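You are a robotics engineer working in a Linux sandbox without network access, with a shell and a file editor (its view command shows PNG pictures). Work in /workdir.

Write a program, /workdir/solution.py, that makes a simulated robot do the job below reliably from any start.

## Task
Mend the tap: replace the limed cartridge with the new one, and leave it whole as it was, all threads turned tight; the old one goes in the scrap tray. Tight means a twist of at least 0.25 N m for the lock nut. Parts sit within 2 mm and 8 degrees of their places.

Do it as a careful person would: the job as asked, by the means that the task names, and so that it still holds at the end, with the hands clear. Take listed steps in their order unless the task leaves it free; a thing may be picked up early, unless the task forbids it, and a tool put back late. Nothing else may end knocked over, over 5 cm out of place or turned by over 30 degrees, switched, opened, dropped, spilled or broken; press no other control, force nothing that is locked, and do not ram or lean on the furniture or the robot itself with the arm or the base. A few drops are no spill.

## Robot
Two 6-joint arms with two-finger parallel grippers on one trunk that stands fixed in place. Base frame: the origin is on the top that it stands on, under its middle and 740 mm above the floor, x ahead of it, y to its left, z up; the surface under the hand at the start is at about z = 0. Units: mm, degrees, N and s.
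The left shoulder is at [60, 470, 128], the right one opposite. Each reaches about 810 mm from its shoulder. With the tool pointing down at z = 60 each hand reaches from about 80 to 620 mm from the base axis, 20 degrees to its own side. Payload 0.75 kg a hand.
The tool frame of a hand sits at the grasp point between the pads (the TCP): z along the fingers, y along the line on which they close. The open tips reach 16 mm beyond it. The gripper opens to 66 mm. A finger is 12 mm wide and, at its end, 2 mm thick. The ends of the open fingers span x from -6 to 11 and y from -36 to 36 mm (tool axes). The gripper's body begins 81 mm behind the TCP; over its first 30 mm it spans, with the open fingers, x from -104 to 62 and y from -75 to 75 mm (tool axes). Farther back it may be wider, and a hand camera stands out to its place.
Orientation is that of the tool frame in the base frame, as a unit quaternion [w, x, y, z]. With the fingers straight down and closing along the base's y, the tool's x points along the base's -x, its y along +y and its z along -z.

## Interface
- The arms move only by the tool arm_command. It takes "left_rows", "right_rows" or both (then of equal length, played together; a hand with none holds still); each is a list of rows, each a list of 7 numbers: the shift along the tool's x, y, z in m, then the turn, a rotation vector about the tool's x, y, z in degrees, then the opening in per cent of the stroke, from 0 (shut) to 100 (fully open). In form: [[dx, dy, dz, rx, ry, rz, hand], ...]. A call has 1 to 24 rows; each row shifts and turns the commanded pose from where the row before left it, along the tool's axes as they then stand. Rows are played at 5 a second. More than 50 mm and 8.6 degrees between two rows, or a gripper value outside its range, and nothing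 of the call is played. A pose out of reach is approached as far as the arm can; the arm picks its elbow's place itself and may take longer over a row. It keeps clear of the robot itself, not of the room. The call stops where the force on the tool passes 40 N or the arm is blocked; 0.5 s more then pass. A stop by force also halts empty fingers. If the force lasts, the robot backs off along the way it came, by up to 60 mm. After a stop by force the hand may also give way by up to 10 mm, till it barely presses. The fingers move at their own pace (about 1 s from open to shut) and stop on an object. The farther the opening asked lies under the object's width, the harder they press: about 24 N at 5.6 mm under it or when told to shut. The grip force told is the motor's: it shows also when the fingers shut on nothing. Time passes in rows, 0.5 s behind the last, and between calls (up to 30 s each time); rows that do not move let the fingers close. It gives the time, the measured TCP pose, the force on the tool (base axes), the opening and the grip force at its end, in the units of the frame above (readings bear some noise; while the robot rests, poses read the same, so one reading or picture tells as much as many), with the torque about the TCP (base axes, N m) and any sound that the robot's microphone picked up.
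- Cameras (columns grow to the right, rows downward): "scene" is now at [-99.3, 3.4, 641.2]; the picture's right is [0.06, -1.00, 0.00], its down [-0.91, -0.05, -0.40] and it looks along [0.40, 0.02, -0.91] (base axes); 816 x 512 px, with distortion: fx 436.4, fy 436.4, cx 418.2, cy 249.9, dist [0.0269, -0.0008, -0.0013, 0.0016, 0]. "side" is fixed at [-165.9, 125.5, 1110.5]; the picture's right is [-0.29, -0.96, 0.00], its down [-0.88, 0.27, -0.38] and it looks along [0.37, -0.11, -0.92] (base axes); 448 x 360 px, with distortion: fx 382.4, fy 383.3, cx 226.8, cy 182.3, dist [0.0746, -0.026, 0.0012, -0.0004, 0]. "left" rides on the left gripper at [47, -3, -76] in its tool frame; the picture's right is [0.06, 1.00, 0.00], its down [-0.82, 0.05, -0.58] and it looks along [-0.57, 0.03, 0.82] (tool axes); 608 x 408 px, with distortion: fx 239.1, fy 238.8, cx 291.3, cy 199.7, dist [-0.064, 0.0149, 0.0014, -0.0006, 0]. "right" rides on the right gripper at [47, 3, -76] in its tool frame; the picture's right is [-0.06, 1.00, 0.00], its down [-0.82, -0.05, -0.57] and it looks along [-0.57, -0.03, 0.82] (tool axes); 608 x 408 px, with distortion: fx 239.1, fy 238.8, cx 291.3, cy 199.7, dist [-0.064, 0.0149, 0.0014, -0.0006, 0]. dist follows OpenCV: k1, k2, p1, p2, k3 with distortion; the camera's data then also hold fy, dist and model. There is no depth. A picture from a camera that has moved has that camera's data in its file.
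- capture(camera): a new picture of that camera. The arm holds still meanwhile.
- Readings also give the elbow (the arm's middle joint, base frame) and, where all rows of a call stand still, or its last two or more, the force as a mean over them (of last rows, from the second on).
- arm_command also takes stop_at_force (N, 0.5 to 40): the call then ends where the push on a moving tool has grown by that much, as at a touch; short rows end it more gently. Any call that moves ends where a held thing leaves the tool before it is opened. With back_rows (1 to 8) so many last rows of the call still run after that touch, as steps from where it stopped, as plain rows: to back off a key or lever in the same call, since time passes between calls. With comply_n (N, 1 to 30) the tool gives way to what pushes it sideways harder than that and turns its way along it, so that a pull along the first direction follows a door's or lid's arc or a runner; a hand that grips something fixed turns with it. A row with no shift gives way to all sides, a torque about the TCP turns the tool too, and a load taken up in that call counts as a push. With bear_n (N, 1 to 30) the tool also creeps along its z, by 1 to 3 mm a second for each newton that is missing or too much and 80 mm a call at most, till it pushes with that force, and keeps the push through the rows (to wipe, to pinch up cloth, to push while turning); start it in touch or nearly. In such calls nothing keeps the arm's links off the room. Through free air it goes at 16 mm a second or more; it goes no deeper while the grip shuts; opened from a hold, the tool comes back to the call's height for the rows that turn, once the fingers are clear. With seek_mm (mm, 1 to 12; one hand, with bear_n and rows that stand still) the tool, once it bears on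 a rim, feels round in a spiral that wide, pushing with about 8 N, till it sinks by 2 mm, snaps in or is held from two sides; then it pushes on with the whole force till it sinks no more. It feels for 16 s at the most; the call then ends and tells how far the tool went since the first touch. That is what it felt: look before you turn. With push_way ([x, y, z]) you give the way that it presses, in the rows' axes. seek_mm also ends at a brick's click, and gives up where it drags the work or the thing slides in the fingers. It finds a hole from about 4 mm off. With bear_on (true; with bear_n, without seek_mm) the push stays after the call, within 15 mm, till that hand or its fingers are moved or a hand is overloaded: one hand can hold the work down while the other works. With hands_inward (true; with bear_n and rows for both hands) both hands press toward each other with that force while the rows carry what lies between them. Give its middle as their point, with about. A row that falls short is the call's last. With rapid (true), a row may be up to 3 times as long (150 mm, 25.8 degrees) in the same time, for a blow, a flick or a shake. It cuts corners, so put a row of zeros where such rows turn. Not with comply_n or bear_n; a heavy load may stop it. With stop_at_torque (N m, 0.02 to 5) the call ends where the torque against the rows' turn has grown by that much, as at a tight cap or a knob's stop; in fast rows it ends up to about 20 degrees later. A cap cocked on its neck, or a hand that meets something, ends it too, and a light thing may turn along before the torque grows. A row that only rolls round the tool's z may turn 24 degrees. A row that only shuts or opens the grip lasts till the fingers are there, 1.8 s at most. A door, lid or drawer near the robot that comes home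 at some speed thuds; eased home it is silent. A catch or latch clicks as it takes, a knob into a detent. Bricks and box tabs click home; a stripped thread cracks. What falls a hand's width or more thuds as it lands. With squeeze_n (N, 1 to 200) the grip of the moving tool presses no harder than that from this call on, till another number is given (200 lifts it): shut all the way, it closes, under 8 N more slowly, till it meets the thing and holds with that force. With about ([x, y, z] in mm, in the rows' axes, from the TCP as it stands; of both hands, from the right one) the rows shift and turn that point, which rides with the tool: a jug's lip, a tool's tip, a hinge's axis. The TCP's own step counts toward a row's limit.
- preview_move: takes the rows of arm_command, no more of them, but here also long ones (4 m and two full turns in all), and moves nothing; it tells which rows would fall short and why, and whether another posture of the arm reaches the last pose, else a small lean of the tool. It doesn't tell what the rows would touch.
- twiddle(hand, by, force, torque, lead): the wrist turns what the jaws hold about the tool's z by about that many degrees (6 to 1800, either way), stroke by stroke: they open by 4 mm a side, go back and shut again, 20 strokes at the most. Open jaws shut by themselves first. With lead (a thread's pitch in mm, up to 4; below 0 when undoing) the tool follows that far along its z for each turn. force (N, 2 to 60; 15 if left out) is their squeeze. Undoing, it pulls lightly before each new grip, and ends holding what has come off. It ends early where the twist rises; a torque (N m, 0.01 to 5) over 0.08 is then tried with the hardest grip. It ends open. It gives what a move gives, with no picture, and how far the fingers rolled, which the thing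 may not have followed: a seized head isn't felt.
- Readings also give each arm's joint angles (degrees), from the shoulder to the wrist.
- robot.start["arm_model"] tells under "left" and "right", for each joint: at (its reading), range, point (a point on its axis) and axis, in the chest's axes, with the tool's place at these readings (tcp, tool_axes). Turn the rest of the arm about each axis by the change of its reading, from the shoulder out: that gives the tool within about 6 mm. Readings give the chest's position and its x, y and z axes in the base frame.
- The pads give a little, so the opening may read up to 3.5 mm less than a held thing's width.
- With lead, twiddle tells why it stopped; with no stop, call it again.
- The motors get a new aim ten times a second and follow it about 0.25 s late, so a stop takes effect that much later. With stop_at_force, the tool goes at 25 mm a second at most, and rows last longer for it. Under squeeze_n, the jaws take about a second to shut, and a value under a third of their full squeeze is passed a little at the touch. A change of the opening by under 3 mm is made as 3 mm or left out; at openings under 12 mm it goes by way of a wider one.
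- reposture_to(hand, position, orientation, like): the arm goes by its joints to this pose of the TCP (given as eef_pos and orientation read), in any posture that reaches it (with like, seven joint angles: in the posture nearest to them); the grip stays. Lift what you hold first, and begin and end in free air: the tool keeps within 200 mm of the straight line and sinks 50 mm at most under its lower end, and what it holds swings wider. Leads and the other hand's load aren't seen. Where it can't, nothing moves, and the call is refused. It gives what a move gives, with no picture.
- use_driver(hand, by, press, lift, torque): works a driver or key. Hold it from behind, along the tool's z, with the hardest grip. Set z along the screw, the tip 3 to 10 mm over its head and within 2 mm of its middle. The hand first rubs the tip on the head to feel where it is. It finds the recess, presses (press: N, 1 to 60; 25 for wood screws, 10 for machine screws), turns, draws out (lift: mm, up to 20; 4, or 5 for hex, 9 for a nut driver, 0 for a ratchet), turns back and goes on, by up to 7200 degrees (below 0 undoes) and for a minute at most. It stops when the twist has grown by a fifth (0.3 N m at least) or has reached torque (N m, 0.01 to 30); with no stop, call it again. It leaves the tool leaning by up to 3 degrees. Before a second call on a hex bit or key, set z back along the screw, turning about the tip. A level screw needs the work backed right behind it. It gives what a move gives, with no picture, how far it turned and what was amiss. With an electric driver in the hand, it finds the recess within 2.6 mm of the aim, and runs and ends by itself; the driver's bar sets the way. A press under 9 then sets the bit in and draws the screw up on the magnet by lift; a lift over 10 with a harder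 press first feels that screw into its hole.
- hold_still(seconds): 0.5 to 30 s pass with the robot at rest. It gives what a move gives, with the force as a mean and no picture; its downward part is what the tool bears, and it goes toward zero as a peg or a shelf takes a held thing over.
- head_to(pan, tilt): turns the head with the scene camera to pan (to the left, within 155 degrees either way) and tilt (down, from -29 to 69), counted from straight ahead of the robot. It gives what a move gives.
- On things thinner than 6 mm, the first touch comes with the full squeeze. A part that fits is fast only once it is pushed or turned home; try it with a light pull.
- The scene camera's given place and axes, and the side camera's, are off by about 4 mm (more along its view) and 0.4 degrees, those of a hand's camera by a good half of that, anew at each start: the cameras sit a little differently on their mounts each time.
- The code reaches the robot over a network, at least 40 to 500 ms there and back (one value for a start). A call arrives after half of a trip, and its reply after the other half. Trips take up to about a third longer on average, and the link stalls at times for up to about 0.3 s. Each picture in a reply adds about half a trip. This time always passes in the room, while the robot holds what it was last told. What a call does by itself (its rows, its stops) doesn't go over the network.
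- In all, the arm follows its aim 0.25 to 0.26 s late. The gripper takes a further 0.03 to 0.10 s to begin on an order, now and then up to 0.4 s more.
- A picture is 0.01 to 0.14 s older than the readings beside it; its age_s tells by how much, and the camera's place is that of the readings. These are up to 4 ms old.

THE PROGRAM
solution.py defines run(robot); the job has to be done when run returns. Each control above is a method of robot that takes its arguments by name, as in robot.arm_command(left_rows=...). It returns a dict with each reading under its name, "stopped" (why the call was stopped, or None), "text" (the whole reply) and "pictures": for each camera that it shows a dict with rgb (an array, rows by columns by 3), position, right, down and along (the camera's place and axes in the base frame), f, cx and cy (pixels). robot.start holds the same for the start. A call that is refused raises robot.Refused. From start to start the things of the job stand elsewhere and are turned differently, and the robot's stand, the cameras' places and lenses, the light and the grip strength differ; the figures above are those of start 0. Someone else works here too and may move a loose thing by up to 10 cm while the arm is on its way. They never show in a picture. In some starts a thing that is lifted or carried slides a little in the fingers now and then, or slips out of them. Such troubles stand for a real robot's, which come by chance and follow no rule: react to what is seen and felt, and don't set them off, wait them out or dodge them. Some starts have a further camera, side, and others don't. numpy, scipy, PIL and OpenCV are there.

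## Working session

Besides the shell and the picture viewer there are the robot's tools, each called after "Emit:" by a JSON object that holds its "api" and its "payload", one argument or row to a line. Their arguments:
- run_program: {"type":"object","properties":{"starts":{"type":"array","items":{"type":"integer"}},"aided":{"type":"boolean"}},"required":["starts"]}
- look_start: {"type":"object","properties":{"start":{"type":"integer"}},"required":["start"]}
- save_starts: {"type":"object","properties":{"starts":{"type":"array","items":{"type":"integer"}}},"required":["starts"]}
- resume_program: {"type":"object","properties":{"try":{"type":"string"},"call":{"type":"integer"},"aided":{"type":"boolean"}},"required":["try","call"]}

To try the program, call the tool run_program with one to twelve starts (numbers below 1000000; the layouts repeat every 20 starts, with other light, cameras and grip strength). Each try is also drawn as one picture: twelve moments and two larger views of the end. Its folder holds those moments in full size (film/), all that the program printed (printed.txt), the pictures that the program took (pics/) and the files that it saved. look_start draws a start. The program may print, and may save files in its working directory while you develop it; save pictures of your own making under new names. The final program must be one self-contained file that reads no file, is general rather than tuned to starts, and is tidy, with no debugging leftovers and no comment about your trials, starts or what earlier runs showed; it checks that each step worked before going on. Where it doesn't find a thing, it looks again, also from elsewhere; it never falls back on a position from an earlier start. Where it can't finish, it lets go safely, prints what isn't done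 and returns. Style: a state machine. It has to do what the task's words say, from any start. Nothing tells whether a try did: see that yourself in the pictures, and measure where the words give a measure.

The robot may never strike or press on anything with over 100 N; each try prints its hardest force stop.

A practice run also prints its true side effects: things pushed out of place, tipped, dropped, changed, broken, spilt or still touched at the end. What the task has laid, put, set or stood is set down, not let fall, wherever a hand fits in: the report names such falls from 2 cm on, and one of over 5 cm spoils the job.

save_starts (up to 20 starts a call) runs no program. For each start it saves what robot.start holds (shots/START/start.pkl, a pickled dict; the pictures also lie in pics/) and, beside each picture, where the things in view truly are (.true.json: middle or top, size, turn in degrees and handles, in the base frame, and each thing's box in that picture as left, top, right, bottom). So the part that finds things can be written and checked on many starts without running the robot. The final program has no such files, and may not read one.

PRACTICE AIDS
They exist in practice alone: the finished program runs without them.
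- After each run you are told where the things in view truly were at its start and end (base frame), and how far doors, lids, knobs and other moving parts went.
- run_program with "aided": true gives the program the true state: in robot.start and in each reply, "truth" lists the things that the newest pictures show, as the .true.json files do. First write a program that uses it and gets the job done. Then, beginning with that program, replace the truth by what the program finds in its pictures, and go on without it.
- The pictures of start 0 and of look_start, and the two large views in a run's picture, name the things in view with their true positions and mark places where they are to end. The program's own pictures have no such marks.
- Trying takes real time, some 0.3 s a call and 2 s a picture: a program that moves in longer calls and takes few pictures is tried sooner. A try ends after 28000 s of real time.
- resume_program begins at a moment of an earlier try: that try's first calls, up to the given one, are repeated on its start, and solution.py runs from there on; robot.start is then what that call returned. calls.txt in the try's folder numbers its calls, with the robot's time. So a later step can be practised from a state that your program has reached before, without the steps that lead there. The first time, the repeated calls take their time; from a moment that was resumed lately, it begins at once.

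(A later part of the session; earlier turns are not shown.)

```bash
cd /workdir && sed -n 300,590p src/f_job.py; cat tail_dev.py build.py lg.sh
```

```text
        return None

    def glimpse(self, view, part):
        """The likeliest place of a part anywhere in the picture, or None."""
        def possible(spots):
            return self.table.gap(spots + 8 * UP, part) > 3

        below = at_height(self.hand.pose, 0)[:3, 3]
        if part is self.new:
            return find_blue_cartridge(view, below, 170, possible)
        if part.dots:
            pose = sight(view, view.pose, part, frame(below), 150, 1.0)
            return pose[:3, 3] if pose is not None and possible(pose[:3, 3]) else None
        shifts = box_of_shifts((110, 140, 0), 1.6)
        scores = outline_scores(view, view.pose, part, frame(below), shifts) * possible(below + shifts)
        for k in np.argsort(-scores)[:30]:
            if scores[k] > 0.2 and looks_like(view, view.pose, part, frame(below + shifts[k])):
                return below + shifts[k]
        return None

    def locate(self, part):
        """Find a part on the table: where it was last seen, else round about, and from several sides."""
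        hand, yaw = self.hand, yaw_of(part.pose) + 180
        places = [(part.pose[:3, 3] * [1, 1, 0] + [x, y, 0], yaw) for x, y in SEARCH_ROUND]
        hints = []
        while places:
            place, yaw = places.pop(0)
            view = self.hover(place, yaw)
            if view is None:
                continue
            reach = 14 + 2 * hand.doubt + 20 * bool(part.cap)
            pose = sight(view, view.pose, part, turned(place, yaw_of(self.table.tap)), reach, hand.doubt)
            if pose is not None and (part.dots or looks_like(view, view.pose, part, pose)):
                part.pose = pose
                return
            hint = self.glimpse(view, part)
            if hint is not None:
                looks = sum(norm(hint - other) < 25 for other in hints)
                hints.append(hint)
                if looks < 3:
                    places.insert(0, (hint, yaw_of(hand.pose) + (75 if looks else 0)))
        raise Trouble(f"the {part.name} is not to be found")

    def best_grasp(self, part, opening):
        """The usual grasp on a part, or one that is turned or leans as far as it takes to have room and reach."""
        options = []
        for turn, lean in itertools.product(range(-170, 181, 10), (0, 12, -12, 24, -24)):
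            grasp = part.grasp(turn, lean)
            room = self.table.room_for_hand(part.pose @ grasp, opening, part)
            regrasp = lean != 0 or (bool(part.dots) and abs(turn) > 20)
            options.append((abs(turn) / 10 + 0.8 * abs(lean) + 10 * regrasp + 6 * max(0, 9 - room), grasp))
        for _, grasp in sorted(options, key=lambda option: option[0]):
            if self.hand.reaches(part.pose @ grasp):
                return grasp
        raise Trouble(f"the {part.name} is out of reach")

    def look_again(self, part, reach):
        """From close above, see that a part is still where it was, and better its pose."""
        view = self.hand.look()
        pose = sight(view, view.pose, part, part.pose, reach, 2 + self.hand.doubt)
        if pose is None or abs(wrap(yaw_of(pose) - yaw_of(part.pose))) > 25:
            raise Trouble(f"the {part.name} is no longer where it was")
        part.pose = pose

    def fetch(self):
        """Find a part on the table and pick it up."""
        hand, part = self.hand, self.part
        hand.grip(STROKE)
        self.locate(part)
        opening = min(STROKE, part.width + 18)
        grasp = self.best_grasp(part, opening)

        def over(lift):
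            return part.pose @ frame(lift * UP) @ grasp

        def come_down(lift):
            if not hand.feel(over(lift), step=min(lift, 15)):
                raise Trouble(f"something is in the way to the {part.name}")

        high = max(part.height + TIPS + 22 - part.grip, 45)
        hand.travel(at_height(over(high), TRAVEL))
        come_down(high)
        self.look_again(part, 8 + hand.doubt)
        hand.grip(opening)
        come_down(part.height + TIPS + 4 - part.grip)
        self.look_again(part, 3 + hand.doubt / 2)
        come_down(7)
        goal = over(0)[:3, 3]
        hand.lower(goal - 12 * UP * (part.height < TIPS))
        if hand.position[2] > goal[2] + 2 + hand.doubt:
            raise Trouble(f"the fingers ran into the {part.name}")
        self.close_on(part, part.pose)
        hand.load, part.place = part, "hand"
        self.step_clear(part)
        hand.rise()
        return self.choose

    def step_clear(self, part):
        """Draw a part that was just taken from beside or under its neighbour."""
        def room(shift):
            return self.table.gap(apply(part.pose, circle(part.radius, 20.0, 24)) + shift).min()

        if room(0) < 6:
            shift = max((9 * unit(angle) for angle in range(0, 360, 20)), key=room)
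            self.hand.move(shifted(self.hand.pose, shift + 3 * UP), step=3)

    # ------------------------------------------------------------ putting parts away

    def measure_held(self, part):
        """See how the part sits in the fingers. Returns whether it was made out."""
        hand = self.hand
        view = hand.look()
        lean = math.degrees(math.atan2(-part.held[0, 2], -part.held[2, 2]))
        guess = frame(part.held[:3, 3], rot([0, lean, 0]) @ np.diag([1.0, -1, -1]))
        if part.dots:
            pose = (sight_cartridge if part is self.new else sight_dots)(view, hand.mount, part, guess, 10, 6)
        else:
            pose = sight_round(view, hand.mount, part, guess, 5, 4, tilts=(0, -6, 6, -12, 12))
        if pose is not None:
            part.held = pose
        return pose is not None

    def set_down(self, spot, place="table"):
        """Stand the held part on a spot, and let go."""
        hand = self.hand
        part = hand.load
        goal = spot @ inv(part.held)
        if not hand.reaches(goal):
            goal = spot @ inv(frame(part.held[:3, 3], np.diag([1.0, -1, -1])))
        hand.travel(at_height(goal, TRAVEL))
        if hand.feel(shifted(goal, (7 + hand.doubt) * UP), step=12):
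            hand.lower(spot[:3, 3] - 30 * UP, part.held[:3, 3])
        if self.foot() > spot[2, 3] + 4 + 1.5 * hand.doubt:
            self.table.litter.append(spot[:3, 3])
            raise Trouble(f"something lies where the {part.name} was to stand")
        part.pose, part.place, hand.load = at_height(levelled(hand.pose @ part.held), spot[2, 3]), place, None
        if not part.dots:
            part.pose = turned(part.pose[:3, 3], yaw_of(spot))
        hand.grip(part.width + 18)
        hand.rise()

    def park(self):
        """Stand the held part on a free spot of the table, turned as it is in the tap."""
        hand, part = self.hand, self.part
        self.measure_held(part)
        self.set_down(self.table.free_spot(part, [(hand, inv(part.held)), (hand, part.grasp())]))
        return self.choose

    def landing(self):
        """Where in the tray the hand can stand the cartridge that it holds, or None."""
        hand, part, tray = self.hand, self.old, self.table.tray
        nearer = unit(heading(hand.arm.shoulder - tray[:3, 3]))
        for shift, turn in itertools.product((0, 18), TURNS):
            spot = turned(tray[:3, 3] + shift * nearer + TRAY_FLOOR * UP, yaw_of(self.table.tap) + turn)
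            goal = spot @ inv(part.held)
            if hand.reaches(shifted(goal, -15 * nearer)) and self.table.room_for_hand(goal, STROKE, "tray") > 20:
                return spot
        return None

    def scrap(self):
        """Stand the limed cartridge in the tray, or leave it where the other hand can take it."""
        hand, part, table = self.hand, self.old, self.table
        self.measure_held(part)
        for _ in range(4):
            spot = self.landing()
            if spot is None:
                other = self.helper if hand is self.worker else self.worker
                self.set_down(table.free_spot(part, [(hand, inv(part.held)), (other, part.grasp())], TURNS))
                self.change_hands(other)
                return self.choose
            hand.travel(at_height(spot @ inv(part.held), TRAVEL))
            tray = find_tray(hand.look(), spot[:3, 3], 130)
            if tray is None:
                self.look_for_tray()
                continue
            moved = norm((tray[:3, 3] - table.tray[:3, 3])[:2])
            if moved < 12 + 1.5 * hand.doubt:
                self.set_down(spot, "tray")
                return self.check_tray
            table.tray = tray
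        raise Trouble("the tray is not to be found")

    def check_tray(self):
        """See that the tray is still round the place where the limed cartridge was stood."""
        place = self.old.pose[:3, 3]
        tray = find_tray(self.hand.look(), place, 130)
        if tray is not None and box_distance(apply(inv(tray), place), TRAY_HALF) > -20:
            self.table.tray, self.old.place = tray, "table"
            raise Trouble("the limed cartridge is not in the tray")
        self.change_hands(self.worker)
        return self.choose

    def look_for_tray(self):
        self.stand_aside(self.hand)
        tray = find_tray(View(self.robot.capture(camera="scene")["pictures"]["scene"]), [250, 0], 400)
        if tray is not None:
            self.table.tray = tray

    def change_hands(self, hand):
        if hand is not self.hand:
            self.stand_aside(self.hand)
            self.hand = hand

    # ------------------------------------------------------------ putting parts on

    def foot(self):
        """How high the held part's foot is."""
        return (self.hand.pose @ self.part.held)[2, 3]

    def fit(self):
        """Lower the held part on to the tap, feeling for the way where it catches."""
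        hand, part = self.hand, self.part
        hand.travel(at_height(self.seated(part) @ part.grasp(), TRAVEL))
        if not self.measure_held(part) or tilt_of(part.held) > 9 or abs(wrap(heading(part.held[:3, 0]))) > 28:
            self.park()
            raise Trouble(f"the {part.name} has to be taken anew")
        rest = THREAD_START if part is self.nut else part.seat
        point, axis = part.held[:3, 3], self.axis[:3, 3]
        hand.travel(at_height(self.seated(part) @ inv(part.held), TRAVEL))
        for over in (25, 9):
            if self.foot() > part.catch + over + 2:
                hand.feel(self.axis @ frame((part.catch + over) * UP) @ inv(part.held), step=5)
        hand.lower(axis + (part.catch + 2) * UP, point)
        for attempt in range(7):
            twist = 12 if part is self.nut else min(1.5 * attempt, 3 if part is self.lever else 8)
            hand.grope(axis, point, 2 + 0.5 * attempt, twist)
            if self.foot() < part.catch - 2.5:
                hand.lower(axis + (rest - 2) * UP, point)
            if self.foot() < rest + (4.5 if part is self.nut else 2.5):
                break
        else:
            hand.rise()
            raise Trouble(f"the {part.name} does not go on")
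        if part.dots:
            hand.bear(10 if part is self.lever else 5, 6)
        hand.load, part.pose, part.place = None, self.axis @ frame(max(rest, self.foot()) * UP), "loose on the tap"
        hand.grip(part.width + 16)
        if part is self.nut:
            self.wound = 0.0
            return self.tighten
        return self.inspect

    def inspect(self):
        """The dots show whether the cartridge or the lever is down in its place and turned as it should be."""
        part = self.part
        if part is self.new and not self.find_axis(part):
            raise Trouble("the new cartridge is not in its place")
        if part is self.lever:
            pose = self.sight_on_tap(part, part.seat)
            if pose is None or pose[2, 3] > part.seat + 3 or abs(wrap(yaw_of(pose) - yaw_of(self.axis))) > 7:
                raise Trouble("the lever is not in its place")
        part.place, part.pose = "tap", None
        return self.choose

    def twist(self, by):
        """Roll the wrist a little, and read the twist that then stands."""
        self.hand.send([[0, 0, 0, 0, 0, by]] + [[0] * 6] * 3)
        return self.hand.moment[2]

    def tighten(self):
        """Screw the lock nut down in strokes of the wrist, till the twist shows that it is tight."""
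        hand, nut = self.hand, self.nut
        start = WRIST_SWING * np.sign(hand.arm.axes[5, 2])
        self.threaded, idle = True, []
        for stroke in range(8):
            self.regrip_nut(start, max(THREAD_START - self.wound / 270, nut.seat))
            stopped = hand.roll(2 * WRIST_SWING - 36, 12, bear_n=2, stop_at_torque=0.25)
            self.wound += abs(hand.q[5] - start)
            if not stopped:
                idle.append(self.twist(3))
                continue
            friction, twists = np.clip(np.median(idle or [0.1]), 0.0, 0.25), [0.0]
            while len(twists) < 13 and twists[-1] < TIGHT:
                twists.append(self.twist(3) - friction)
            if twists[-1] < TIGHT and np.median(twists[-5:]) < TIGHT_AT_LEAST:
                continue
            self.twist(-2)
            hand.grip(nut.width + 18)
            if self.wound < THREAD_LENGTH:
                break
            nut.place, nut.pose = "tap", None
            return self.choose
        raise Trouble("the lock nut does not screw home")


def run(robot):
    Job(robot).run()


# ================================================================ development harness
import pickle, time, traceback, os
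np.set_printoptions(suppress=True, linewidth=220, precision=2)
_out = None
def log(*a):
    global _out
    if _out is None: _out = open('out.txt', 'w')
    print(*a, file=_out, flush=True)
USUAL = ('stopped','text','time','truth','pictures','chest position','chest axes','head pan, tilt','arm_model')
class Spy:
    def __init__(s, r, n=0): s.r = r; s.n = n; s.start = r.start; s.Refused = r.Refused; s.truth = {}; s.last = r.start
    def __getattr__(s, k):
        f = getattr(s.r, k)
        def g(**a):
            s.n += 1; r = f(**a); s.last = r
            for t in r.get('truth') or []: s.truth[t['name']] = t
            return r
        return g
JOB = None
def rel(p):
    return p if JOB is None or JOB.axis is None else p - JOB.axis[:3, 3]
def pp(T, absolute=False):
    if T is None: return None
    return f"{(T[:3,3] if absolute else rel(T[:3,3])).round(1)}{np.degrees(T[:2,2]).round(1)} y{yaw_of(T):.1f}".replace('  ',' ').replace('  ',' ').replace('[ ','[').replace(' ]',']')
_send = Hand.send
def send(h, rows, **o):
    try:
        return _send(h, rows, **o)
    finally:
        ex = {k: v for k, v in h.reply.items() if k not in USUAL and not k.startswith(('left_', 'right_')) and 'joints allow' not in k}
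        oo = ' '.join(f"{k.replace('stop_at_','s')}={v:g}" for k, v in o.items() if np.isscalar(v))
        log(f" [{h.robot.n}] {h.side[0]}{len(rows)} {oo} {pp(h.pose)} F={h.force.round(0).astype(int)} Mz={h.moment[2]} w={h.width}", (h.reply['stopped'] or '').replace('stopped in ','STOP ')[:60], str(ex or '')[:200])
Hand.send = send
_look = Hand.look
def look(h):
    v = _look(h); r = h.robot.last; pic = r['pictures'][h.side]; n = h.robot.n
    pickle.dump(dict(pic=pic, pose=v.pose, tool=h.pose, mount=h.mount, q=h.q, width=h.width, truth=r.get('truth'), axis=JOB.axis, side=h.side), open(f'snap_{n:03d}.pkl', 'wb'))
    cv2.imwrite(f'snap_{n:03d}.png', pic['rgb'][:, :, ::-1]); v.n = n
    log(f"  [{n}] LOOK", *[f"{t['name']}={rel(np.array(t.get('centre', t.get('top')))).round(1)}/{t.get('yaw')}" for t in r.get('truth') or [] if JOB.plan and t['name'].replace('tap ', '') == JOB.part.name.replace('new ', '')])
    return v
Hand.look = look
def spy_on(name, tell):
    f = globals()[name]
    def g(*a, **k):
        r = f(*a, **k); log('     ', name, tell(f, a, k, r))
        if name.startswith('sight_') and hasattr(a[0], 'n'):
            with open('sights.pkl', 'ab') as o: pickle.dump((name, a[0].n, a[1], a[2].name, a[3:], k, r), o)
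        return r
    globals()[name] = g
spy_on('sight_dots', lambda f, a, k, r: f"{a[2].name}: {pp(r, a[1] is not a[0].pose)}")
spy_on('sight_round', lambda f, a, k, r: f"{a[2].name}: {pp(r, a[1] is not a[0].pose)} {getattr(sight_round, 'info', '')}")
spy_on('sight_cartridge', lambda f, a, k, r: f"{a[2].name}: {pp(r, a[1] is not a[0].pose)} {getattr(sight_cartridge, 'info', '')}")
spy_on('find_tray', lambda f, a, k, r: pp(r))
spy_on('find_blue_cartridge', lambda f, a, k, r: f"{None if r is None else rel(r)} {getattr(find_blue_cartridge, 'score', '')}")
spy_on('calibrate', lambda f, a, k, r: f"{pp(r, True)} off={a[0].offsets} mount={calibrate.x[6:12]} res={getattr(calibrate, 'res', 0):.3f}")
def checkpoint(job):
    spy = job.robot
    job.robot = None; job.__dict__.pop('look_round', None)
    for h in job.hands: h.robot = None
    scene, job.scene = job.scene, None
    pickle.dump((spy.n, job), open(f'ck_{spy.n:03d}.pkl', 'wb'))
    job.robot, job.scene = spy, scene
    for h in job.hands: h.robot = spy
def traced(name):
    f = getattr(Job, name)
    def g(job, *a):
        log(f"== {name} {job.part.name if job.plan else ''} (call {job.robot.n}, t={job.hand.reply['time']:.0f})")
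        if name in CHECKPOINTS and job.plan: job.resume_at = name; checkpoint(job)
        try:
            return f(job, *a)
        except Exception as e:
            log('!! TROUBLE', type(e).__name__, e)
            if not isinstance(e, Trouble): log(traceback.format_exc())
            raise
    setattr(Job, name, g)
CHECKPOINTS = ('recover', 'pull', 'unscrew', 'fetch', 'scrap', 'fit', 'tighten', 'right_up')
for name in CHECKPOINTS + ('park', 'check_tray', 'inspect', 'look_round', 'survey', 'finish', 'give_up'):
    if hasattr(Job, name): traced(name)
Job.g = lambda s: None
class Loader(pickle.Unpickler):
    def find_class(s, m, n):
        return globals()[n] if n in ('Job', 'Hand', 'Part', 'Table', 'Kinematics', 'View') else super().find_class(m, n)
def run(robot):
    global JOB
    import sys, types
    if __name__ not in sys.modules or not hasattr(sys.modules[__name__], 'Job'):
        m = types.ModuleType(__name__); m.__dict__.update(globals()); sys.modules[__name__] = m
    if RESUME:
        n, JOB = Loader(open(RESUME, 'rb')).load(); JOB.robot = Spy(robot, n)
        for h in JOB.hands: h.robot = JOB.robot
        for a, b in zip(JOB.parts, tap_parts()):
            for k, v in vars(b).items():
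                if k not in ('place', 'pose', 'held') and (not hasattr(a, k) or k in ('shape','cap','grip','catch','seat','width','dots')): setattr(a, k, v)
        JOB.look_round = getattr(JOB, JOB.resume_at)
        EXTRA(JOB)
    else:
        JOB = Job(Spy(robot))
    JOB.run()
def EXTRA(job): pass
"""build.py final | dev [checkpoint] [extra.py]"""
import sys,glob,os
src=open('/workdir/header.txt').read()+''.join(open(f).read() for f in sorted(glob.glob('/workdir/src/*.py')))
if sys.argv[1]=='dev':
    ck=os.path.abspath(sys.argv[2]) if len(sys.argv)>2 and sys.argv[2]!='-' else None
    src+=open('/workdir/tail_dev.py').read()+f'RESUME = {ck!r}\n'
    if len(sys.argv)>3: src+=open(sys.argv[3]).read()
compile(src,'solution.py','exec')
open('/workdir/solution.py','w').write(src)
#!/bin/bash
# lg.sh run start [pattern-from] [lines]: brief log
if [ -z "$2" ]; then for f in /workdir/runs/$1_*/out.txt; do echo "## $f"; grep -a '^==\|^!!' $f | sed 's/== //g;s/(call //g;s/, t=.*//;s/pressure //;s/ cover//;s/lock //;s/ cartridge//;s/TROUBLE Trouble//' | cut -c1-90 | tr '\n' ';' ; echo; done
else awk -v p="$3" '$0 ~ p {f=1} f' /workdir/runs/$1_start$2/out.txt | head -${4:-60} | cut -c1-${5:-175}; fi
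```

```bash
cd /workdir && ./lg.sh 044 8 '== pull limed' 45 170 | sed 's/  */ /g'; cat runs/044_start8/printed.txt | head -30; ls runs/044_start8 | head -80 | tr '\n' ' '
```

```text
== pull limed cartridge (call 146, t=274)
 [147] l1 opening=40.6 [25.1 -130.3 179.2][1. 0.4] y-179.3 F=[-2 3 -1] Mz=0.04 w=40.8 
 [148] l13 [-3. 0.5 181.8][0.2 0.1] y179.9 F=[ 1 -6 2] Mz=0.05 w=40.8 
 [149] l2 [-1. 1. 155.3][-0.2 -0.2] y179.8 F=[0 0 2] Mz=0.04 w=40.8 
 [150] l4 sforce=12 [-1.6 0.5 124.5][-0.2 -0.2] y179.9 F=[0 0 2] Mz=-0.05 w=40.8 
 [151] l2 [-1.5 0. 121.7][-0.2 -0.2] y179.9 F=[1 0 2] Mz=-0.08 w=40.8 
 [152] l2 [-1.4 -0.6 119.][-0.2 -0.3] y179.9 F=[1 0 3] Mz=-0.08 w=40.8 
 [153] l1 opening=0 [-1. -0.5 118.7][-0.1 -0.2] y-179.7 F=[-1 3 0] Mz=-0.04 w=22.6 
 [154] l9 sforce=16 [-1.1 -0.3 144.5][-0.1 -0.1] y-179.7 F=[ 0 0 -3] Mz=-0.05 w=8.0 STOP row 7 (left hand): the held thing left the tool; the co {'stopped in row 7 (left
 [155] l4 sforce=19 [-1.4 0.3 154.2][-0.3 0.6] y-179.7 F=[ 0 2 -4] Mz=0.02 w=7.8 
 [156] l4 [-1.6 1. 176.5][-0.5 1.3] y-179.7 F=[ 0 -1 -5] Mz=-0.03 w=7.8 
== scrap limed cartridge (call 156, t=291)
 [157] LOOK limed cartridge=[ 1.4 -0.3 131. ]/-89.0
 sight_dots limed cartridge: [15.8 5.6 57.1][-0.1 0.] y130.5
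 [158] l24 [-27.6 -65.8 171.8][-0.3 1.6] y-43.8 F=[-2 6 -2] Mz=-0.04 w=7.8 
 [159] l21 [-49.1 -122.2 174.1][0.1 0.9] y70.3 F=[-1 9 -4] Mz=-0.05 w=7.8 
 [160] l9 sforce=12 [-49.7 -118.6 85.4][-0.1 0.6] y70.5 F=[-1 7 -2] Mz=-0.02 w=7.8 STOP row 9 (left hand): the force on the tool changed by as {'stopped in row 9 (left 
 [161] l2 sforce=15 [-48.6 -121.9 84.8][0. -1.] y70.6 F=[0 0 1] Mz=0.01 w=7.8 STOP row 2 (left hand): the force on the tool changed by as {'stopped in row 2 (left hand)'
 [162] l2 sforce=19 [-48.1 -122.9 84.3][0.2 -1.7] y70.7 F=[ 0 -1 15] Mz=-0.05 w=7.8 
 [163] l2 [-46.1 -119.3 82.4][0.4 -0.8] y70.7 F=[-1 6 11] Mz=-0.08 w=8.0 
 [164] l2 [-45.3 -118.6 81.7][0.3 -0.6] y70.8 F=[ 0 4 14] Mz=-0.04 w=7.8 
 [165] l2 [-44.1 -118.3 76.8][0.2 -0.5] y71.0 F=[ 0 1 10] Mz=-0.07 w=8.2 
 [166] l2 [-44.5 -118.5 72.9][-0.1 -0.4] y71.2 F=[ 0 1 11] Mz=-0.01 w=7.8 
 [167] l2 [-44.3 -118.7 69.8][-0.3 -0.5] y71.3 F=[ 0 1 10] Mz=0.02 w=7.8 
 [168] l2 [-44.1 -117.7 66.4][-0.5 -0.4] y71.4 F=[1 0 8] Mz=0.0 w=7.8 
 [169] l2 [-44.7 -118.8 59.3][-0.7 -0.3] y71.5 F=[ 0 -2 7] Mz=-0.06 w=7.8 
 [170] l2 [-44.4 -119.5 58.6][-0.7 -0.5] y71.5 F=[0 2 6] Mz=-0.04 w=7.8 
 [171] l2 [-44.7 -119.2 56.1][-0.7 -0.5] y71.5 F=[1 1 6] Mz=-0.06 w=7.8 
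 [172] l2 [-44.5 -119.2 51.8][-0.8 -0.3] y71.6 F=[-1 3 6] Mz=-0.05 w=7.8 
 [173] l2 [-44.6 -119. 48.8][-0.8 -0.4] y71.6 F=[ 0 -1 5] Mz=-0.05 w=7.8 
 [174] l2 [-45. -120. 46.6][-0.9 -0.6] y71.6 F=[1 0 6] Mz=-0.01 w=7.8 
 [175] l2 [-45.1 -120.2 45.2][-0.9 -0.7] y71.6 F=[ 0 -1 6] Mz=-0.04 w=7.8 
 [176] l2 [-45.1 -119.9 42.1][-0.9 -0.7] y71.6 F=[2 1 6] Mz=-0.03 w=7.8 
 [177] l2 [-45.2 -119.7 38.8][-1. -0.5] y71.7 F=[0 3 5] Mz=-0.04 w=7.8 
 [178] l2 [-45.4 -120. 37.1][-1. -0.6] y71.7 F=[-1 1 5] Mz=-0.01 w=7.8 
 [179] l2 [-45. -120.6 35.3][-0.9 -0.8] y71.7 F=[0 0 7] Mz=0.0 w=7.8 
 [180] l2 [-45.1 -120. 32.6][-0.9 -0.7] y71.7 F=[ 0 -1 5] Mz=-0.03 w=7.8 
 [181] l2 [-45.3 -120.1 30.6][-0.9 -0.7] y71.7 F=[-1 2 7] Mz=-0.01 w=7.8 
 [182] l2 [-45.1 -121.1 30.6][-0.9 -1.] y71.7 F=[0 0 9] Mz=-0.01 w=7.8 
 [183] l2 [-45.1 -121.2 30.5][-1. -1.] y71.6 F=[0 4 9] Mz=0.07 w=7.8 
 [184] l2 [-45.2 -121.3 30.3][-1. -1.] y71.6 F=[-1 5 11] Mz=-0.06 w=7.8 
 [185] l2 opening=40.6 [-42.7 -135.3 66.][-0.2 -5.9] y71.7 F=[ 0 -1 -2] Mz=0.03 w=41.0 
 [186] l13 [-41.7 -135.1 199.4][0.1 -8.2] y72.1 F=[-1 10 -3] Mz=-0.07 w=41.0 
 [187] l24 [78. 256.1 265.3][1.6 -2.3] y-12.7 F=[ 2 -2 2] Mz=0.05 w=41.0 
 [188] l10 [125. 401.8 282.9][-0.8 -1.5] y-44.6 F=[-3 -1 -4] Mz=0.01 w=41.0 
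The lever is on the table.
The dome cover is on the table.
The lock nut is on the table.
The pressure ring is on the table.
Setback: the limed cartridge is not to be found.
Setback: the fingers missed the limed cartridge.
Setback: the limed cartridge is no longer where it was.
Setback: the limed cartridge is out of reach.
Setback: the limed cartridge is out of reach.
Setback: the limed cartridge is out of reach.
Setback: the limed cartridge is out of reach.
Not done: limed cartridge to the tray, new cartridge to the tap, pressure ring to the tap, lock nut to the tap, dome cover to the tap, lever to the tap.
calls.txt ck_017.pkl ck_037.pkl ck_055.pkl ck_100.pkl ck_120.pkl ck_146.pkl ck_156.pkl ck_188.pkl ck_206.pkl ck_207.pkl ck_230.pkl ck_232.pkl ck_246.pkl ck_248.pkl ck_251.pkl ck_252.pkl ck_255.pkl ck_256.pkl ck_259.pkl ck_260.pkl film film.png out.txt pics printed.txt sights.pkl snap_003.pkl snap_003.png snap_005.pkl snap_005.png snap_007.pkl snap_007.png snap_009.pkl snap_009.png snap_011.pkl snap_011.png snap_013.pkl snap_013.png snap_015.pkl snap_015.png snap_017.pkl snap_017.png snap_027.pkl snap_027.png snap_047.pkl snap_047.png snap_057.pkl snap_057.png snap_110.pkl snap_110.png snap_122.pkl snap_122.png snap_131.pkl snap_131.png snap_133.pkl snap_133.png snap_157.pkl snap_157.png snap_191.pkl snap_191.png snap_194.pkl snap_194.png snap_196.pkl snap_196.png snap_198.pkl snap_198.png snap_200.pkl snap_200.png snap_202.pkl snap_202.png snap_204.pkl snap_204.png snap_206.pkl snap_206.png snap_210.pkl snap_210.png snap_212.pkl snap_212.png snap_214.pkl 
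```

```bash
cd /workdir && cat sv.py; ./lg.sh 044 | cut -c1-900
```

```text
"""sv.py run start n1 n2 ... : show sightings (crop round the result/guess)"""
from dev import *
import sys
def sights(d):
    out=[]
    with open(d+'/sights.pkl','rb') as f:
        while True:
            try: out.append(pickle.load(f))
            except EOFError: return out
def snapv(d,n):
    s=pickle.load(open(f'{d}/snap_{n:03d}.pkl','rb')); v=View(s['pic'],s['pose']); v.s=s
    v.hide_fingers(s['mount'],s['width'])
    return v
PARTS={p.name:p for p in tap_parts()}
def tile(v,cam,part,poses,size=400,txt='',half=None):
    c=v.project(apply(poses[0],[0,0,part.height/2]),cam); e=norm(v.project(apply(poses[0],circle(part.radius,part.height/2)),cam)-c,axis=1).max()
    h=half or e*1.7; k=size/(2*h); M=np.array([[k,0,size/2-k*c[0]],[0,k,size/2-k*c[1]]])
    im=cv2.warpAffine((255*(np.clip(v.rgb,0,255)/255)**.75).astype(np.uint8)[:,:,::-1],M,(size,size),flags=cv2.INTER_CUBIC)
    for pose,col in zip(poses,[(0,255,0),(0,0,255),(255,255,0)]):
        if pose is None: continue
        loc=inv(pose)@cam
        if part.shape: pts,_,seen=outline(part,loc[:3,3]); pts=pts[seen]
        else: pts=np.vstack([[[0,part.dots[0]/2,part.dots[1]],[0,-part.dots[0]/2,part.dots[1]]],circle(part.radius,0)])
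        for p in v.project(pts,loc): cv2.circle(im,tuple((M@[*p,1]).round().astype(int)),1,col,-1)
    cv2.putText(im,txt,(3,14),0,.5,(0,255,255),1); return im
def sheet(ims,cols=4,out='v/m.png'):
    ims=ims+[0*ims[0]]*(-len(ims)%cols); cv2.imwrite(out,np.vstack([np.hstack(ims[i:i+cols]) for i in range(0,len(ims),cols)]))
if __name__=='__main__':
    d=f'runs/{sys.argv[1]}_start{sys.argv[2]}'; ns=list(map(int,sys.argv[3:])); ims=[]
    for name,n,cam,pn,a,k,r in sights(d):
        if n in ns: ims.append(tile(snapv(d,n),cam,PARTS[pn],[r,None] if r is not None else [a[0],a[0]],txt=f'{n} {pn}'))
    sheet(ims,min(4,len(ims)))
## /workdir/runs/044_start1/out.txt
look_round lever 0;survey lever 0;pull lever 16;park lever 24;pull dome 36;park dome 45;unscrew nut 55;pull nut 98;park nut 106;pull ring 117;park ring 129;pull limed 139;scrap limed 149;fetch limed 158;scrap limed 174;check_tray limed 192;fetch new 195;fit new 211;inspect new 229;fetch ring 232;fit ring 250;inspect ring 261;fetch nut 261;fit nut 277;tighten nut 289;fetch dome 334;fit dome 351;inspect dome 367;fetch lever 367;fit lever 383;inspect lever 398;finish  401;
## /workdir/runs/044_start10/out.txt
look_round lever 0;survey lever 0;pull lever 16;park lever 24;pull dome 35;park dome 44;unscrew nut 55;pull nut 98;park nut 109;pull ring 118;park ring 130;pull limed 142;scrap limed 151;check_tray limed 164;fetch new 165;fit new 182;park new 185;!!  the new has to be taken anew;recover new 198;fetch new 199;fit new 214;inspect new 240;fetch ring 243;fit ring 261;inspect ring 275;fetch nut 275;fit nut 290;tighten nut 302;!!  the fingers ran into the nut;recover nut 335;unscrew nut 337;pull nut 386;fit nut 394;tighten nut 405;fetch dome 459;fit dome 476;inspect dome 495;fetch lever 495;fit lever 511;inspect lever 528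;finish  531;
## /workdir/runs/044_start11/out.txt
look_round lever 0;survey lever 0;pull lever 17;park lever 25;pull dome 36;park dome 44;unscrew nut 54;pull nut 99;park nut 107;pull ring 117;park ring 127;pull limed 137;scrap limed 148;fetch limed 160;scrap limed 176;check_tray limed 192;fetch new 195;fit new 211;inspect new 227;fetch ring 230;fit ring 248;inspect ring 262;fetch nut 262;fit nut 277;tighten nut 291;fetch dome 343;fit dome 360;inspect dome 375;fetch lever 375;fit lever 391;inspect lever 406;finish  409;
## /workdir/runs/044_start13/out.txt
look_round lever 0;survey lever 0;pull lever 16;park lever 24;pull dome 36;park dome 45;unscrew nut 56;pull nut 94;park nut 102;pull ring 111;park ring 124;pull limed 134;scrap limed 143;check_tray limed 153;fetch new 154;fit new 169;inspect new 191;fetch ring 194;fit ring 211;inspect ring 226;fetch nut 226;fit nut 242;tighten nut 253;fetch dome 303;fit dome 320;inspect dome 342;fetch lever 342;fit lever 358;inspect lever 377;finish  380;
## /workdir/runs/044_start14/out.txt
look_round lever 0;survey lever 0;pull lever 16;park lever 24;pull dome 37;park dome 46;unscrew nut 58;pull nut 99;park nut 110;pull ring 120;park ring 132;pull limed 143;scrap limed 152;check_tray limed 165;fetch new 166;fit new 181;inspect new 223;!!  the new is not in its place;recover new 226;pull new 228;fit new 236;!!  the new does not go on;recover new 264;fit new 264;inspect new 295;!!  the new is not in its place;recover new 298;pull new 300;fit new 308;!!  the new does not go on;recover new 338;fit new 338;inspect new 356;fetch ring 359;fit ring 377;inspect ring 387;fetch nut 387;fit nut 403;tighten nut 419;fetch dome 466;fit dome 482;inspect dome 497;fetch lever 497;fit lever 513;inspect lever 526;finish  529;
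## /workdir/runs/044_start17/out.txt
look_round lever 0;survey lever 0;pull lever 16;park lever 24;pull dome 37;park dome 46;unscrew nut 55;pull nut 99;park nut 107;pull ring 115;park ring 126;pull limed 137;scrap limed 146;check_tray limed 158;fetch new 159;fit new 174;park new 176;!!  the new has to be taken anew;recover new 185;fetch new 186;fit new 201;inspect new 227;fetch ring 230;fit ring 248;inspect ring 261;fetch nut 261;fit nut 279;tighten nut 291;fetch dome 336;fit dome 353;inspect dome 370;fetch lever 370;fit lever 387;inspect lever 402;finish  405;
## /workdir/runs/044_start20/out.txt
look_round lever 0;survey lever 0;pull lever 16;park lever 24;pull dome 36;park dome 46;unscrew nut 56;pull nut 96;park nut 104;pull ring 114;park ring 125;pull limed 135;scrap limed 144;fetch limed 158;scrap limed 173;check_tray limed 189;fetch new 192;fit new 208;inspect new 227;fetch ring 230;fit ring 248;inspect ring 260;fetch nut 260;fit nut 275;tighten nut 286;fetch dome 337;fit dome 354;inspect dome 372;fetch lever 372;fit lever 388;inspect lever 403;finish  406;
## /workdir/runs/044_start3/out.txt
look_round lever 0;survey lever 0;pull lever 16;park lever 24;pull dome 34;park dome 43;unscrew nut 53;pull nut 93;park nut 100;pull ring 112;park ring 123;pull limed 134;scrap limed 143;fetch limed 155;scrap limed 173;check_tray limed 190;fetch new 193;fit new 208;inspect new 227;fetch ring 230;fit ring 248;inspect ring 261;fetch nut 261;fit nut 276;tighten nut 289;fetch dome 338;fit dome 355;inspect dome 369;fetch lever 369;fit lever 384;inspect lever 402;finish  405;
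## /workdir/runs/044_start35/out.txt
look_round lever 0;survey lever 0;pull lever 17;park lever 25;pull dome 37;park dome 46;unscrew nut 57;pull nut 100;park nut 112;pull ring 122;park ring 135;pull limed 145;scrap limed 153;fetch limed 163;scrap limed 178;check_tray limed 193;fetch new 196;fit new 213;inspect new 235;fetch ring 238;fit ring 256;inspect ring 270;fetch nut 270;fit nut 288;tighten nut 302;fetch dome 357;fit dome 374;inspect dome 395;fetch lever 395;fit lever 411;inspect lever 423;finish  426;
## /workdir/runs/044_start4/out.txt
look_round lever 0;survey lever 0;pull lever 17;park lever 25;pull dome 36;park dome 45;unscrew nut 55;pull nut 98;park nut 106;pull ring 113;park ring 123;pull limed 133;scrap limed 142;fetch limed 156;scrap limed 173;check_tray limed 190;fetch new 193;fit new 210;inspect new 222;fetch ring 225;fit ring 244;inspect ring 261;fetch nut 261;fit nut 277;tighten nut 287;fetch dome 338;fit dome 355;inspect dome 372;fetch lever 372;fit lever 388;inspect lever 401;finish  404;
## /workdir/runs/044_start6/out.txt
look_round lever 0;survey lever 0;pull lever 16;park lever 25;pull dome 36;park dome 45;unscrew nut 56;pull nut 94;park nut 102;pull ring 111;park ring 123;pull limed 135;scrap limed 144;fetch limed 156;scrap limed 171;check_tray limed 186;fetch new 189;fit new 203;inspect new 221;fetch ring 224;fit ring 242;inspect ring 255;fetch nut 255;fit nut 271;tighten nut 285;fetch dome 331;fit dome 348;inspect dome 364;fetch lever 364;fit lever 380;inspect lever 393;finish  396;
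## /workdir/runs/044_start8/out.txt
look_round lever 0;survey lever 0;pull lever 17;park lever 26;pull dome 37;park dome 46;unscrew nut 55;pull nut 100;park nut 109;pull ring 120;park ring 132;pull limed 146;scrap limed 156;fetch limed 188;!!  the limed is not to be found;recover limed 206;fetch limed 207;!!  the fingers missed the limed;recover limed 230;fetch limed 232;!!  the limed is no longer where it was;recover limed 246;fetch limed 248;!!  the limed is out of reach;recover limed 251;fetch limed 252;!!  the limed is out of reach;recover limed 255;fetch limed 256;!!  the limed is out of reach;recover limed 259;fetch limed 260;!!  the limed is out of reach;give_up limed 263;
```

```bash
cd /workdir && grep -a '\[154\]' runs/044_start8/out.txt; sed -n 150,158p runs/044_start8/calls.txt | cut -c1-300; grep -al 'left the tool' runs/*/out.txt; grep -a -h 'left the tool' runs/*/out.txt | cut -c1-330; ls runs | wc -l
```

```text
 [154] l9 sforce=16 [-1.1 -0.3 144.5][-0.1 -0.1] y-179.7 F=[ 0  0 -3] Mz=-0.05 w=8.0 STOP row 7 (left hand): the held thing left the tool; the co {'stopped in row 7 (left hand)': 'the held thing left the tool; the commanded pose is now the measured one'}
150 282.1 s arm_command
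151 283.2 s arm_command
152 284.4 s arm_command
153 286.1 s arm_command
154 288.3 s arm_command
155 289.9 s arm_command
156 291.4 s arm_command
157 291.6 s capture
158 298.5 s arm_command
runs/042_start9/out.txt
runs/044_start8/out.txt
 [28] l13 sforce=12 [87.3 141.1 42.6][0.3 -0.2] y-179.3 F=[ 2 -1  1] Mz=0.02 w=0.0 STOP row 13 (left hand): the held thing left the tool; the c {'stopped in row 13 (left hand)': 'the held thing left the tool; the commanded pose is now the measured one'}
 [154] l9 sforce=16 [-1.1 -0.3 144.5][-0.1 -0.1] y-179.7 F=[ 0  0 -3] Mz=-0.05 w=8.0 STOP row 7 (left hand): the held thing left the tool; the co {'stopped in row 7 (left hand)': 'the held thing left the tool; the commanded pose is now the measured one'}
67
```

```bash
cd /workdir && ./lg.sh 044 14 '== fit new' 90 130 | sed 's/  */ /g;s/STOP.*//'
```

```text
== fit new cartridge (call 181, t=335)
 [182] l12 [-2.3 2.2 179.8][-0.4 0.3] y-179.8 F=[ 3 -5 1] Mz=0.05 w=22.5 
 [183] LOOK cartridge=[ -7.7 3.5 160. ]/-90.0
 sight_cartridge new cartridge: [1.6 0.7 61.7][-0.7 -0.4] y-179.5 (1.28,)
 [184] l2 [-1.2 0.9 183.][-0.4 0.2] y-179.3 F=[-4 3 -2] Mz=-0.05 w=22.5 
 [185] l2 sforce=12 [-0.8 0.4 173.8][-0.8 0.3] y-179.8 F=[0 0 1] Mz=0.07 w=22.5 
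 [186] l4 sforce=12 [-2.2 -1. 157.8][-0.9 0.5] y-179.6 F=[0 0 2] Mz=-0.06 w=22.5 
 [187] l2 [-2.5 -0.3 154.8][-1. 0.6] y-179.6 F=[ 1 -1 1] Mz=-0.03 w=22.5 
 [188] l2 [-2.2 -1. 152.][-0.7 0.3] y-179.6 F=[0 0 2] Mz=-0.02 w=22.5 
 [189] l2 [-1.8 -1.5 150.6][-0.7 0.4] y-179.6 F=[0 0 1] Mz=0.02 w=22.5 
 [190] l23 bear_n=1.8 [-1.8 -0.9 145.1][-0.4 0.6] y-179.8 F=[0 0 2] Mz=0.01 w=22.5 
 [191] l2 [-1.8 -0.9 145.1][-0.4 0.6] y-179.8 F=[ 2 -2 7] Mz=-0.02 w=22.5 
 [192] l2 [-1.5 -0.9 145.][-0.3 0.6] y-179.9 F=[ 2 -2 9] Mz=0.06 w=22.5 
 [193] l23 bear_n=1.8 [-2.5 1.5 145.][-0.7 1.2] y-180.0 F=[0 0 3] Mz=-0.08 w=22.5 
 [194] l2 [-1.5 0.5 145.1][-0.4 0.9] y-180.0 F=[ 0 -1 9] Mz=0.05 w=22.5 
 [195] l23 bear_n=1.8 [-1.8 0.9 145.1][-0.6 1.1] y-179.9 F=[ 1 -1 5] Mz=-0.09 w=22.5 
 [196] l2 [-1.5 0.4 145.1][-0.5 0.9] y-179.9 F=[0 0 8] Mz=0.05 w=22.5 
 [197] l2 [-1.5 0.3 145.1][-0.5 0.8] y-179.9 F=[ 1 -2 12] Mz=0.01 w=22.5 
 [198] l23 bear_n=1.8 [-2.6 2. 145.2][-0.9 1.3] y179.8 F=[1 1 2] Mz=-0.06 w=22.5 
 [199] l2 [-2.3 1.3 144.7][-0.8 1.2] y-179.8 F=[0 1 6] Mz=-0.01 w=22.5 
 [200] l2 [-2.2 1.2 144.8][-0.8 1.1] y-179.8 F=[ 0 1 10] Mz=-0.01 w=22.5 
 [201] l23 bear_n=1.8 [-3. 2. 145.2][-1.1 1.3] y-179.8 F=[-1 2 2] Mz=-0.11 w=22.5 
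 [202] l2 [-1.9 0.6 145.][-0.8 1.] y-179.8 F=[0 1 6] Mz=-0.06 w=22.5 
 [203] l2 [-1.8 0.6 145.][-0.5 0.8] y-179.7 F=[1 0 9] Mz=-0.04 w=22.5 
 [204] l23 bear_n=1.8 [-2. 0.2 145.][-0.9 1.1] y179.9 F=[0 1 2] Mz=-0.01 w=22.5 
 [205] l2 [-2.1 0.2 145.1][-0.9 1.2] y179.9 F=[-1 3 6] Mz=-0.03 w=22.5 
 [206] l2 [-2.2 0.1 145.][-0.8 1.] y179.9 F=[ 2 -1 11] Mz=-0.01 w=22.5 
 [207] l23 bear_n=1.8 [-3.3 1. 145.3][-1.3 1.8] y179.7 F=[-2 3 0] Mz=-0.08 w=22.5 
 [208] l2 [-0.9 -1.5 144.8][-0.5 1.1] y180.0 F=[0 0 1] Mz=-0.05 w=22.5 
 [209] l2 [-0.7 -2. 141.5][-0.5 1.] y180.0 F=[ 1 -1 3] Mz=-0.02 w=22.5 
 [210] l2 [-0.9 -2.1 140.2][-0.6 1.1] y180.0 F=[ 2 -2 2] Mz=-0.03 w=22.5 
 [211] l2 [-0.7 -2. 137.7][-0.5 1.] y180.0 F=[ 2 -2 2] Mz=-0.06 w=22.5 
 [212] l2 [-1.1 -2. 136.4][-0.5 1.] y180.0 F=[ 2 -2 3] Mz=0.01 w=22.5 
 [213] l2 [-0.8 -2. 133.8][-0.5 1.] y-180.0 F=[ 3 -2 2] Mz=-0.01 w=22.5 
 [214] l2 [-1. -1.9 131.7][-0.5 0.9] y180.0 F=[ 2 -3 2] Mz=-0.02 w=22.5 
 [215] l2 [-1. -2.2 128.5][-0.4 0.9] y179.9 F=[ 2 -2 3] Mz=-0.05 w=22.5 
 [216] l2 [-0.9 -2.1 126.3][-0.5 1.] y180.0 F=[ 1 -1 2] Mz=-0.01 w=22.5 
 [217] l2 [-1. -1.9 123.6][-0.4 1.] y179.9 F=[ 3 -3 2] Mz=0.02 w=22.5 
 [218] l2 [-1. -2. 120.6][-0.4 1.] y180.0 F=[ 3 -2 3] Mz=-0.04 w=22.5 
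 [219] l2 [-1. -2. 118.8][-0.4 1.] y179.9 F=[ 3 -2 2] Mz=-0.07 w=22.5 
 [220] l2 [-1.2 -1.8 116.][-0.4 1.] y180.0 F=[ 3 -3 2] Mz=-0.05 w=22.5 
 [221] l2 [-0.9 -2.1 113.2][-0.6 1.1] y-180.0 F=[ 2 -2 2] Mz=-0.06 w=22.5 
 [222] l4 bear_n=5 [-1. -2.1 113.1][-0.5 1.1] y-179.9 F=[ 2 -1 7] Mz=-0.04 w=22.5 
 [223] l1 opening=38.6 [-1.6 -1.4 110.9][-0.8 1.5] y-179.9 F=[0 0 1] Mz=-0.06 w=38.7 
== inspect new cartridge (call 223, t=417)
 [224] l6 [-2.4 0.5 148.9][-1.6 2.4] y179.9 F=[ 1 0 -3] Mz=0.03 w=38.7 
 [225] l2 [-0.9 -0.1 157.8][-0. 0.3] y-180.0 F=[ 5 -4 0] Mz=0.01 w=38.7 
 [226] LOOK cartridge=[-5.7 0.5 93. ]/-90.0
 sight_dots new cartridge: [0.3 -1.6 50.9][0. 0.] y-0.3
!! TROUBLE Trouble the new cartridge is not in its place
== recover new cartridge (call 226, t=420)
 [227] l1 opening=52.7 [-0.8 0.2 158.][-0. 0.2] y180.0 F=[ 1 -2 0] Mz=0.08 w=52.5 
 [228] l3 [-0.3 0. 181.6][-0.1 0.2] y179.7 F=[-1 0 -3] Mz=0.04 w=52.5 
== pull new cartridge (call 228, t=424)
 [229] l1 opening=40.6 [0.4 0.4 183.4][0.1 -0.] y179.9 F=[ 1 -2 0] Mz=0.04 w=40.5 
 [230] l3 [-2.7 1. 154.9][0.1 -0.1] y-179.9 F=[0 0 2] Mz=-0.02 w=40.5 
 [231] l4 sforce=12 [-2.9 -0.2 123.3][-0.2 0.] y179.7 F=[0 0 2] Mz=0.0 w=40.5 
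 [232] l2 [-2. -0.6 120.3][-0.1 0.2] y179.6 F=[0 0 2] Mz=0.02 w=40.5 
 [233] l2 [-2.3 -0.3 117.8][-0.1 0.1] y179.6 F=[ 1 -2 2] Mz=0.06 w=40.5 
 [234] l1 opening=0 [-2.2 -1. 118.1][-0. -0.] y179.5 F=[0 1 0] Mz=0.01 w=22.5 
 [235] l9 sforce=16 [-1.7 -1.2 157.5][-0.2 0.2] y179.5 F=[ 0 -1 -5] Mz=0.06 w=22.5 
 [236] l3 [-1.2 -2. 176.3][-0.6 0.5] y179.4 F=[-1 0 -3] Mz=0.04 w=22.5 
== fit new cartridge (call 236, t=437)
 [237] l2 [-1.8 -0.4 179.6][-0.5 0.5] y-179.9 F=[ 3 -4 0] Mz=-0.01 w=22.5 
 [238] LOOK cartridge=[ -5.7 1.5 155. ]/-89.0
 sight_cartridge new cartridge: [3.4 1. 66.7][-0.7 -0.7] y179.0 (1.41,)
 [239] l2 [-2.8 1.3 182.8][-0.6 0.7] y178.8 F=[ 0 -1 -4] Mz=0.07 w=22.5 
 [240] l1 sforce=12 [-3.1 -0. 180.8][-0.4 0.6] y178.8 F=[ 0 -1 1] Mz=-0.04 w=22.5 
 [241] l4 sforce=12 [-2.2 1.3 163.3][-0.7 0.8] y178.9 F=[0 0 2] Mz=0.05 w=22.5 
 [242] l2 [-2. 1. 160.6][-0.7 0.8] y178.9 F=[0 1 2] Mz=0.01 w=22.5 
 [243] l2 [-2.1 1.3 157.1][-0.8 0.9] y178.9 F=[-1 0 2] Mz=0.03 w=22.5 
 [244] l2 [-1.7 0.8 156.4][-0.7 0.8] y178.9 F=[ 1 -1 1] Mz=0.03 w=22.5 
 [245] l23 bear_n=1.8 [-2. 2. 150.2][-0.9 0.7] y178.8 F=[-2 3 0] Mz=0.01 w=22.5 
 [246] l2 [-1.8 1.7 150.][-0.9 0.6] y178.9 F=[-1 1 6] Mz=0.03 w=22.5 
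 [247] l2 [-1.8 1.8 150.1][-0.9 0.5] y178.8 F=[ 0 -1 10] Mz=0.03 w=22.5 
 [248] l23 bear_n=1.8 [-2.6 3.1 150.2][-1.4 0.8] y178.5 F=[-1 0 2] Mz=-0.07 w=22.5 
 [249] l2 [-2.4 2.1 150.2][-1.3 0.5] y178.8 F=[1 1 8] Mz=-0.02 w=22.5 
 [250] l23 bear_n=1.8 [-2.1 2.2 150.2][-1.4 0.5] y178.7 F=[0 0 3] Mz=-0.1 w=22.5 
 [251] l2 [-2.2 2.1 150.2][-1.5 0.4] y178.8 F=[-1 1 4] Mz=-0.07 w=22.5 
 [252] l2 [-2.3 2.3 150.][-1.3 0.3] y179.0 F=[ 3 -2 10] Mz=0.0 w=22.5 
 [253] l23 bear_n=1.8 [-4.4 3.4 150.1][-1.8 0.7] y178.6 F=[-2 2 1] Mz=-0.07 w=22.5 
 [254] l2 [-2.8 1.5 150.1][-1.4 0.2] y179.2 F=[-2 1 8] Mz=-0.02 w=22.5 
 [255] l23 bear_n=1.8 [-3.6 1.7 150.][-1.7 0.4] y178.9 F=[-1 1 0] Mz=-0.07 w=22.5 
 [256] l2 [-2.9 0.8 149.8][-1.5 0.2] y179.0 F=[-2 2 5] Mz=-0.01 w=22.5 
 [257] l2 [-2.7 0.6 149.7][-1.4 0.1] y179.0 F=[ 1 -1 10] Mz=0.02 w=22.5 
 [258] l23 bear_n=1.8 [-4.5 2.4 150.][-1.9 0.8] y178.3 F=[-1 3 -1] Mz=-0.06 w=22.5 
 [259] l2 [-2.8 1. 149.9][-1.5 0.4] y178.8 F=[0 1 6] Mz=-0.03 w=22.5 
 [260] l2 [-2.7 0.7 149.9][-1.3 0.4] y178.8 F=[0 0 6] Mz=-0.02 w=22.5 
 [261] l23 bear_n=1.8 [-3. 2.5 149.9][-1.6 1.2] y178.7 F=[0 0 3] Mz=-0.04 w=22.5 
 [262] l2 [-2.1 0.5 149.7][-1.2 0.6] y178.9 F=[0 0 9] Mz=0.0 w=22.5 
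```

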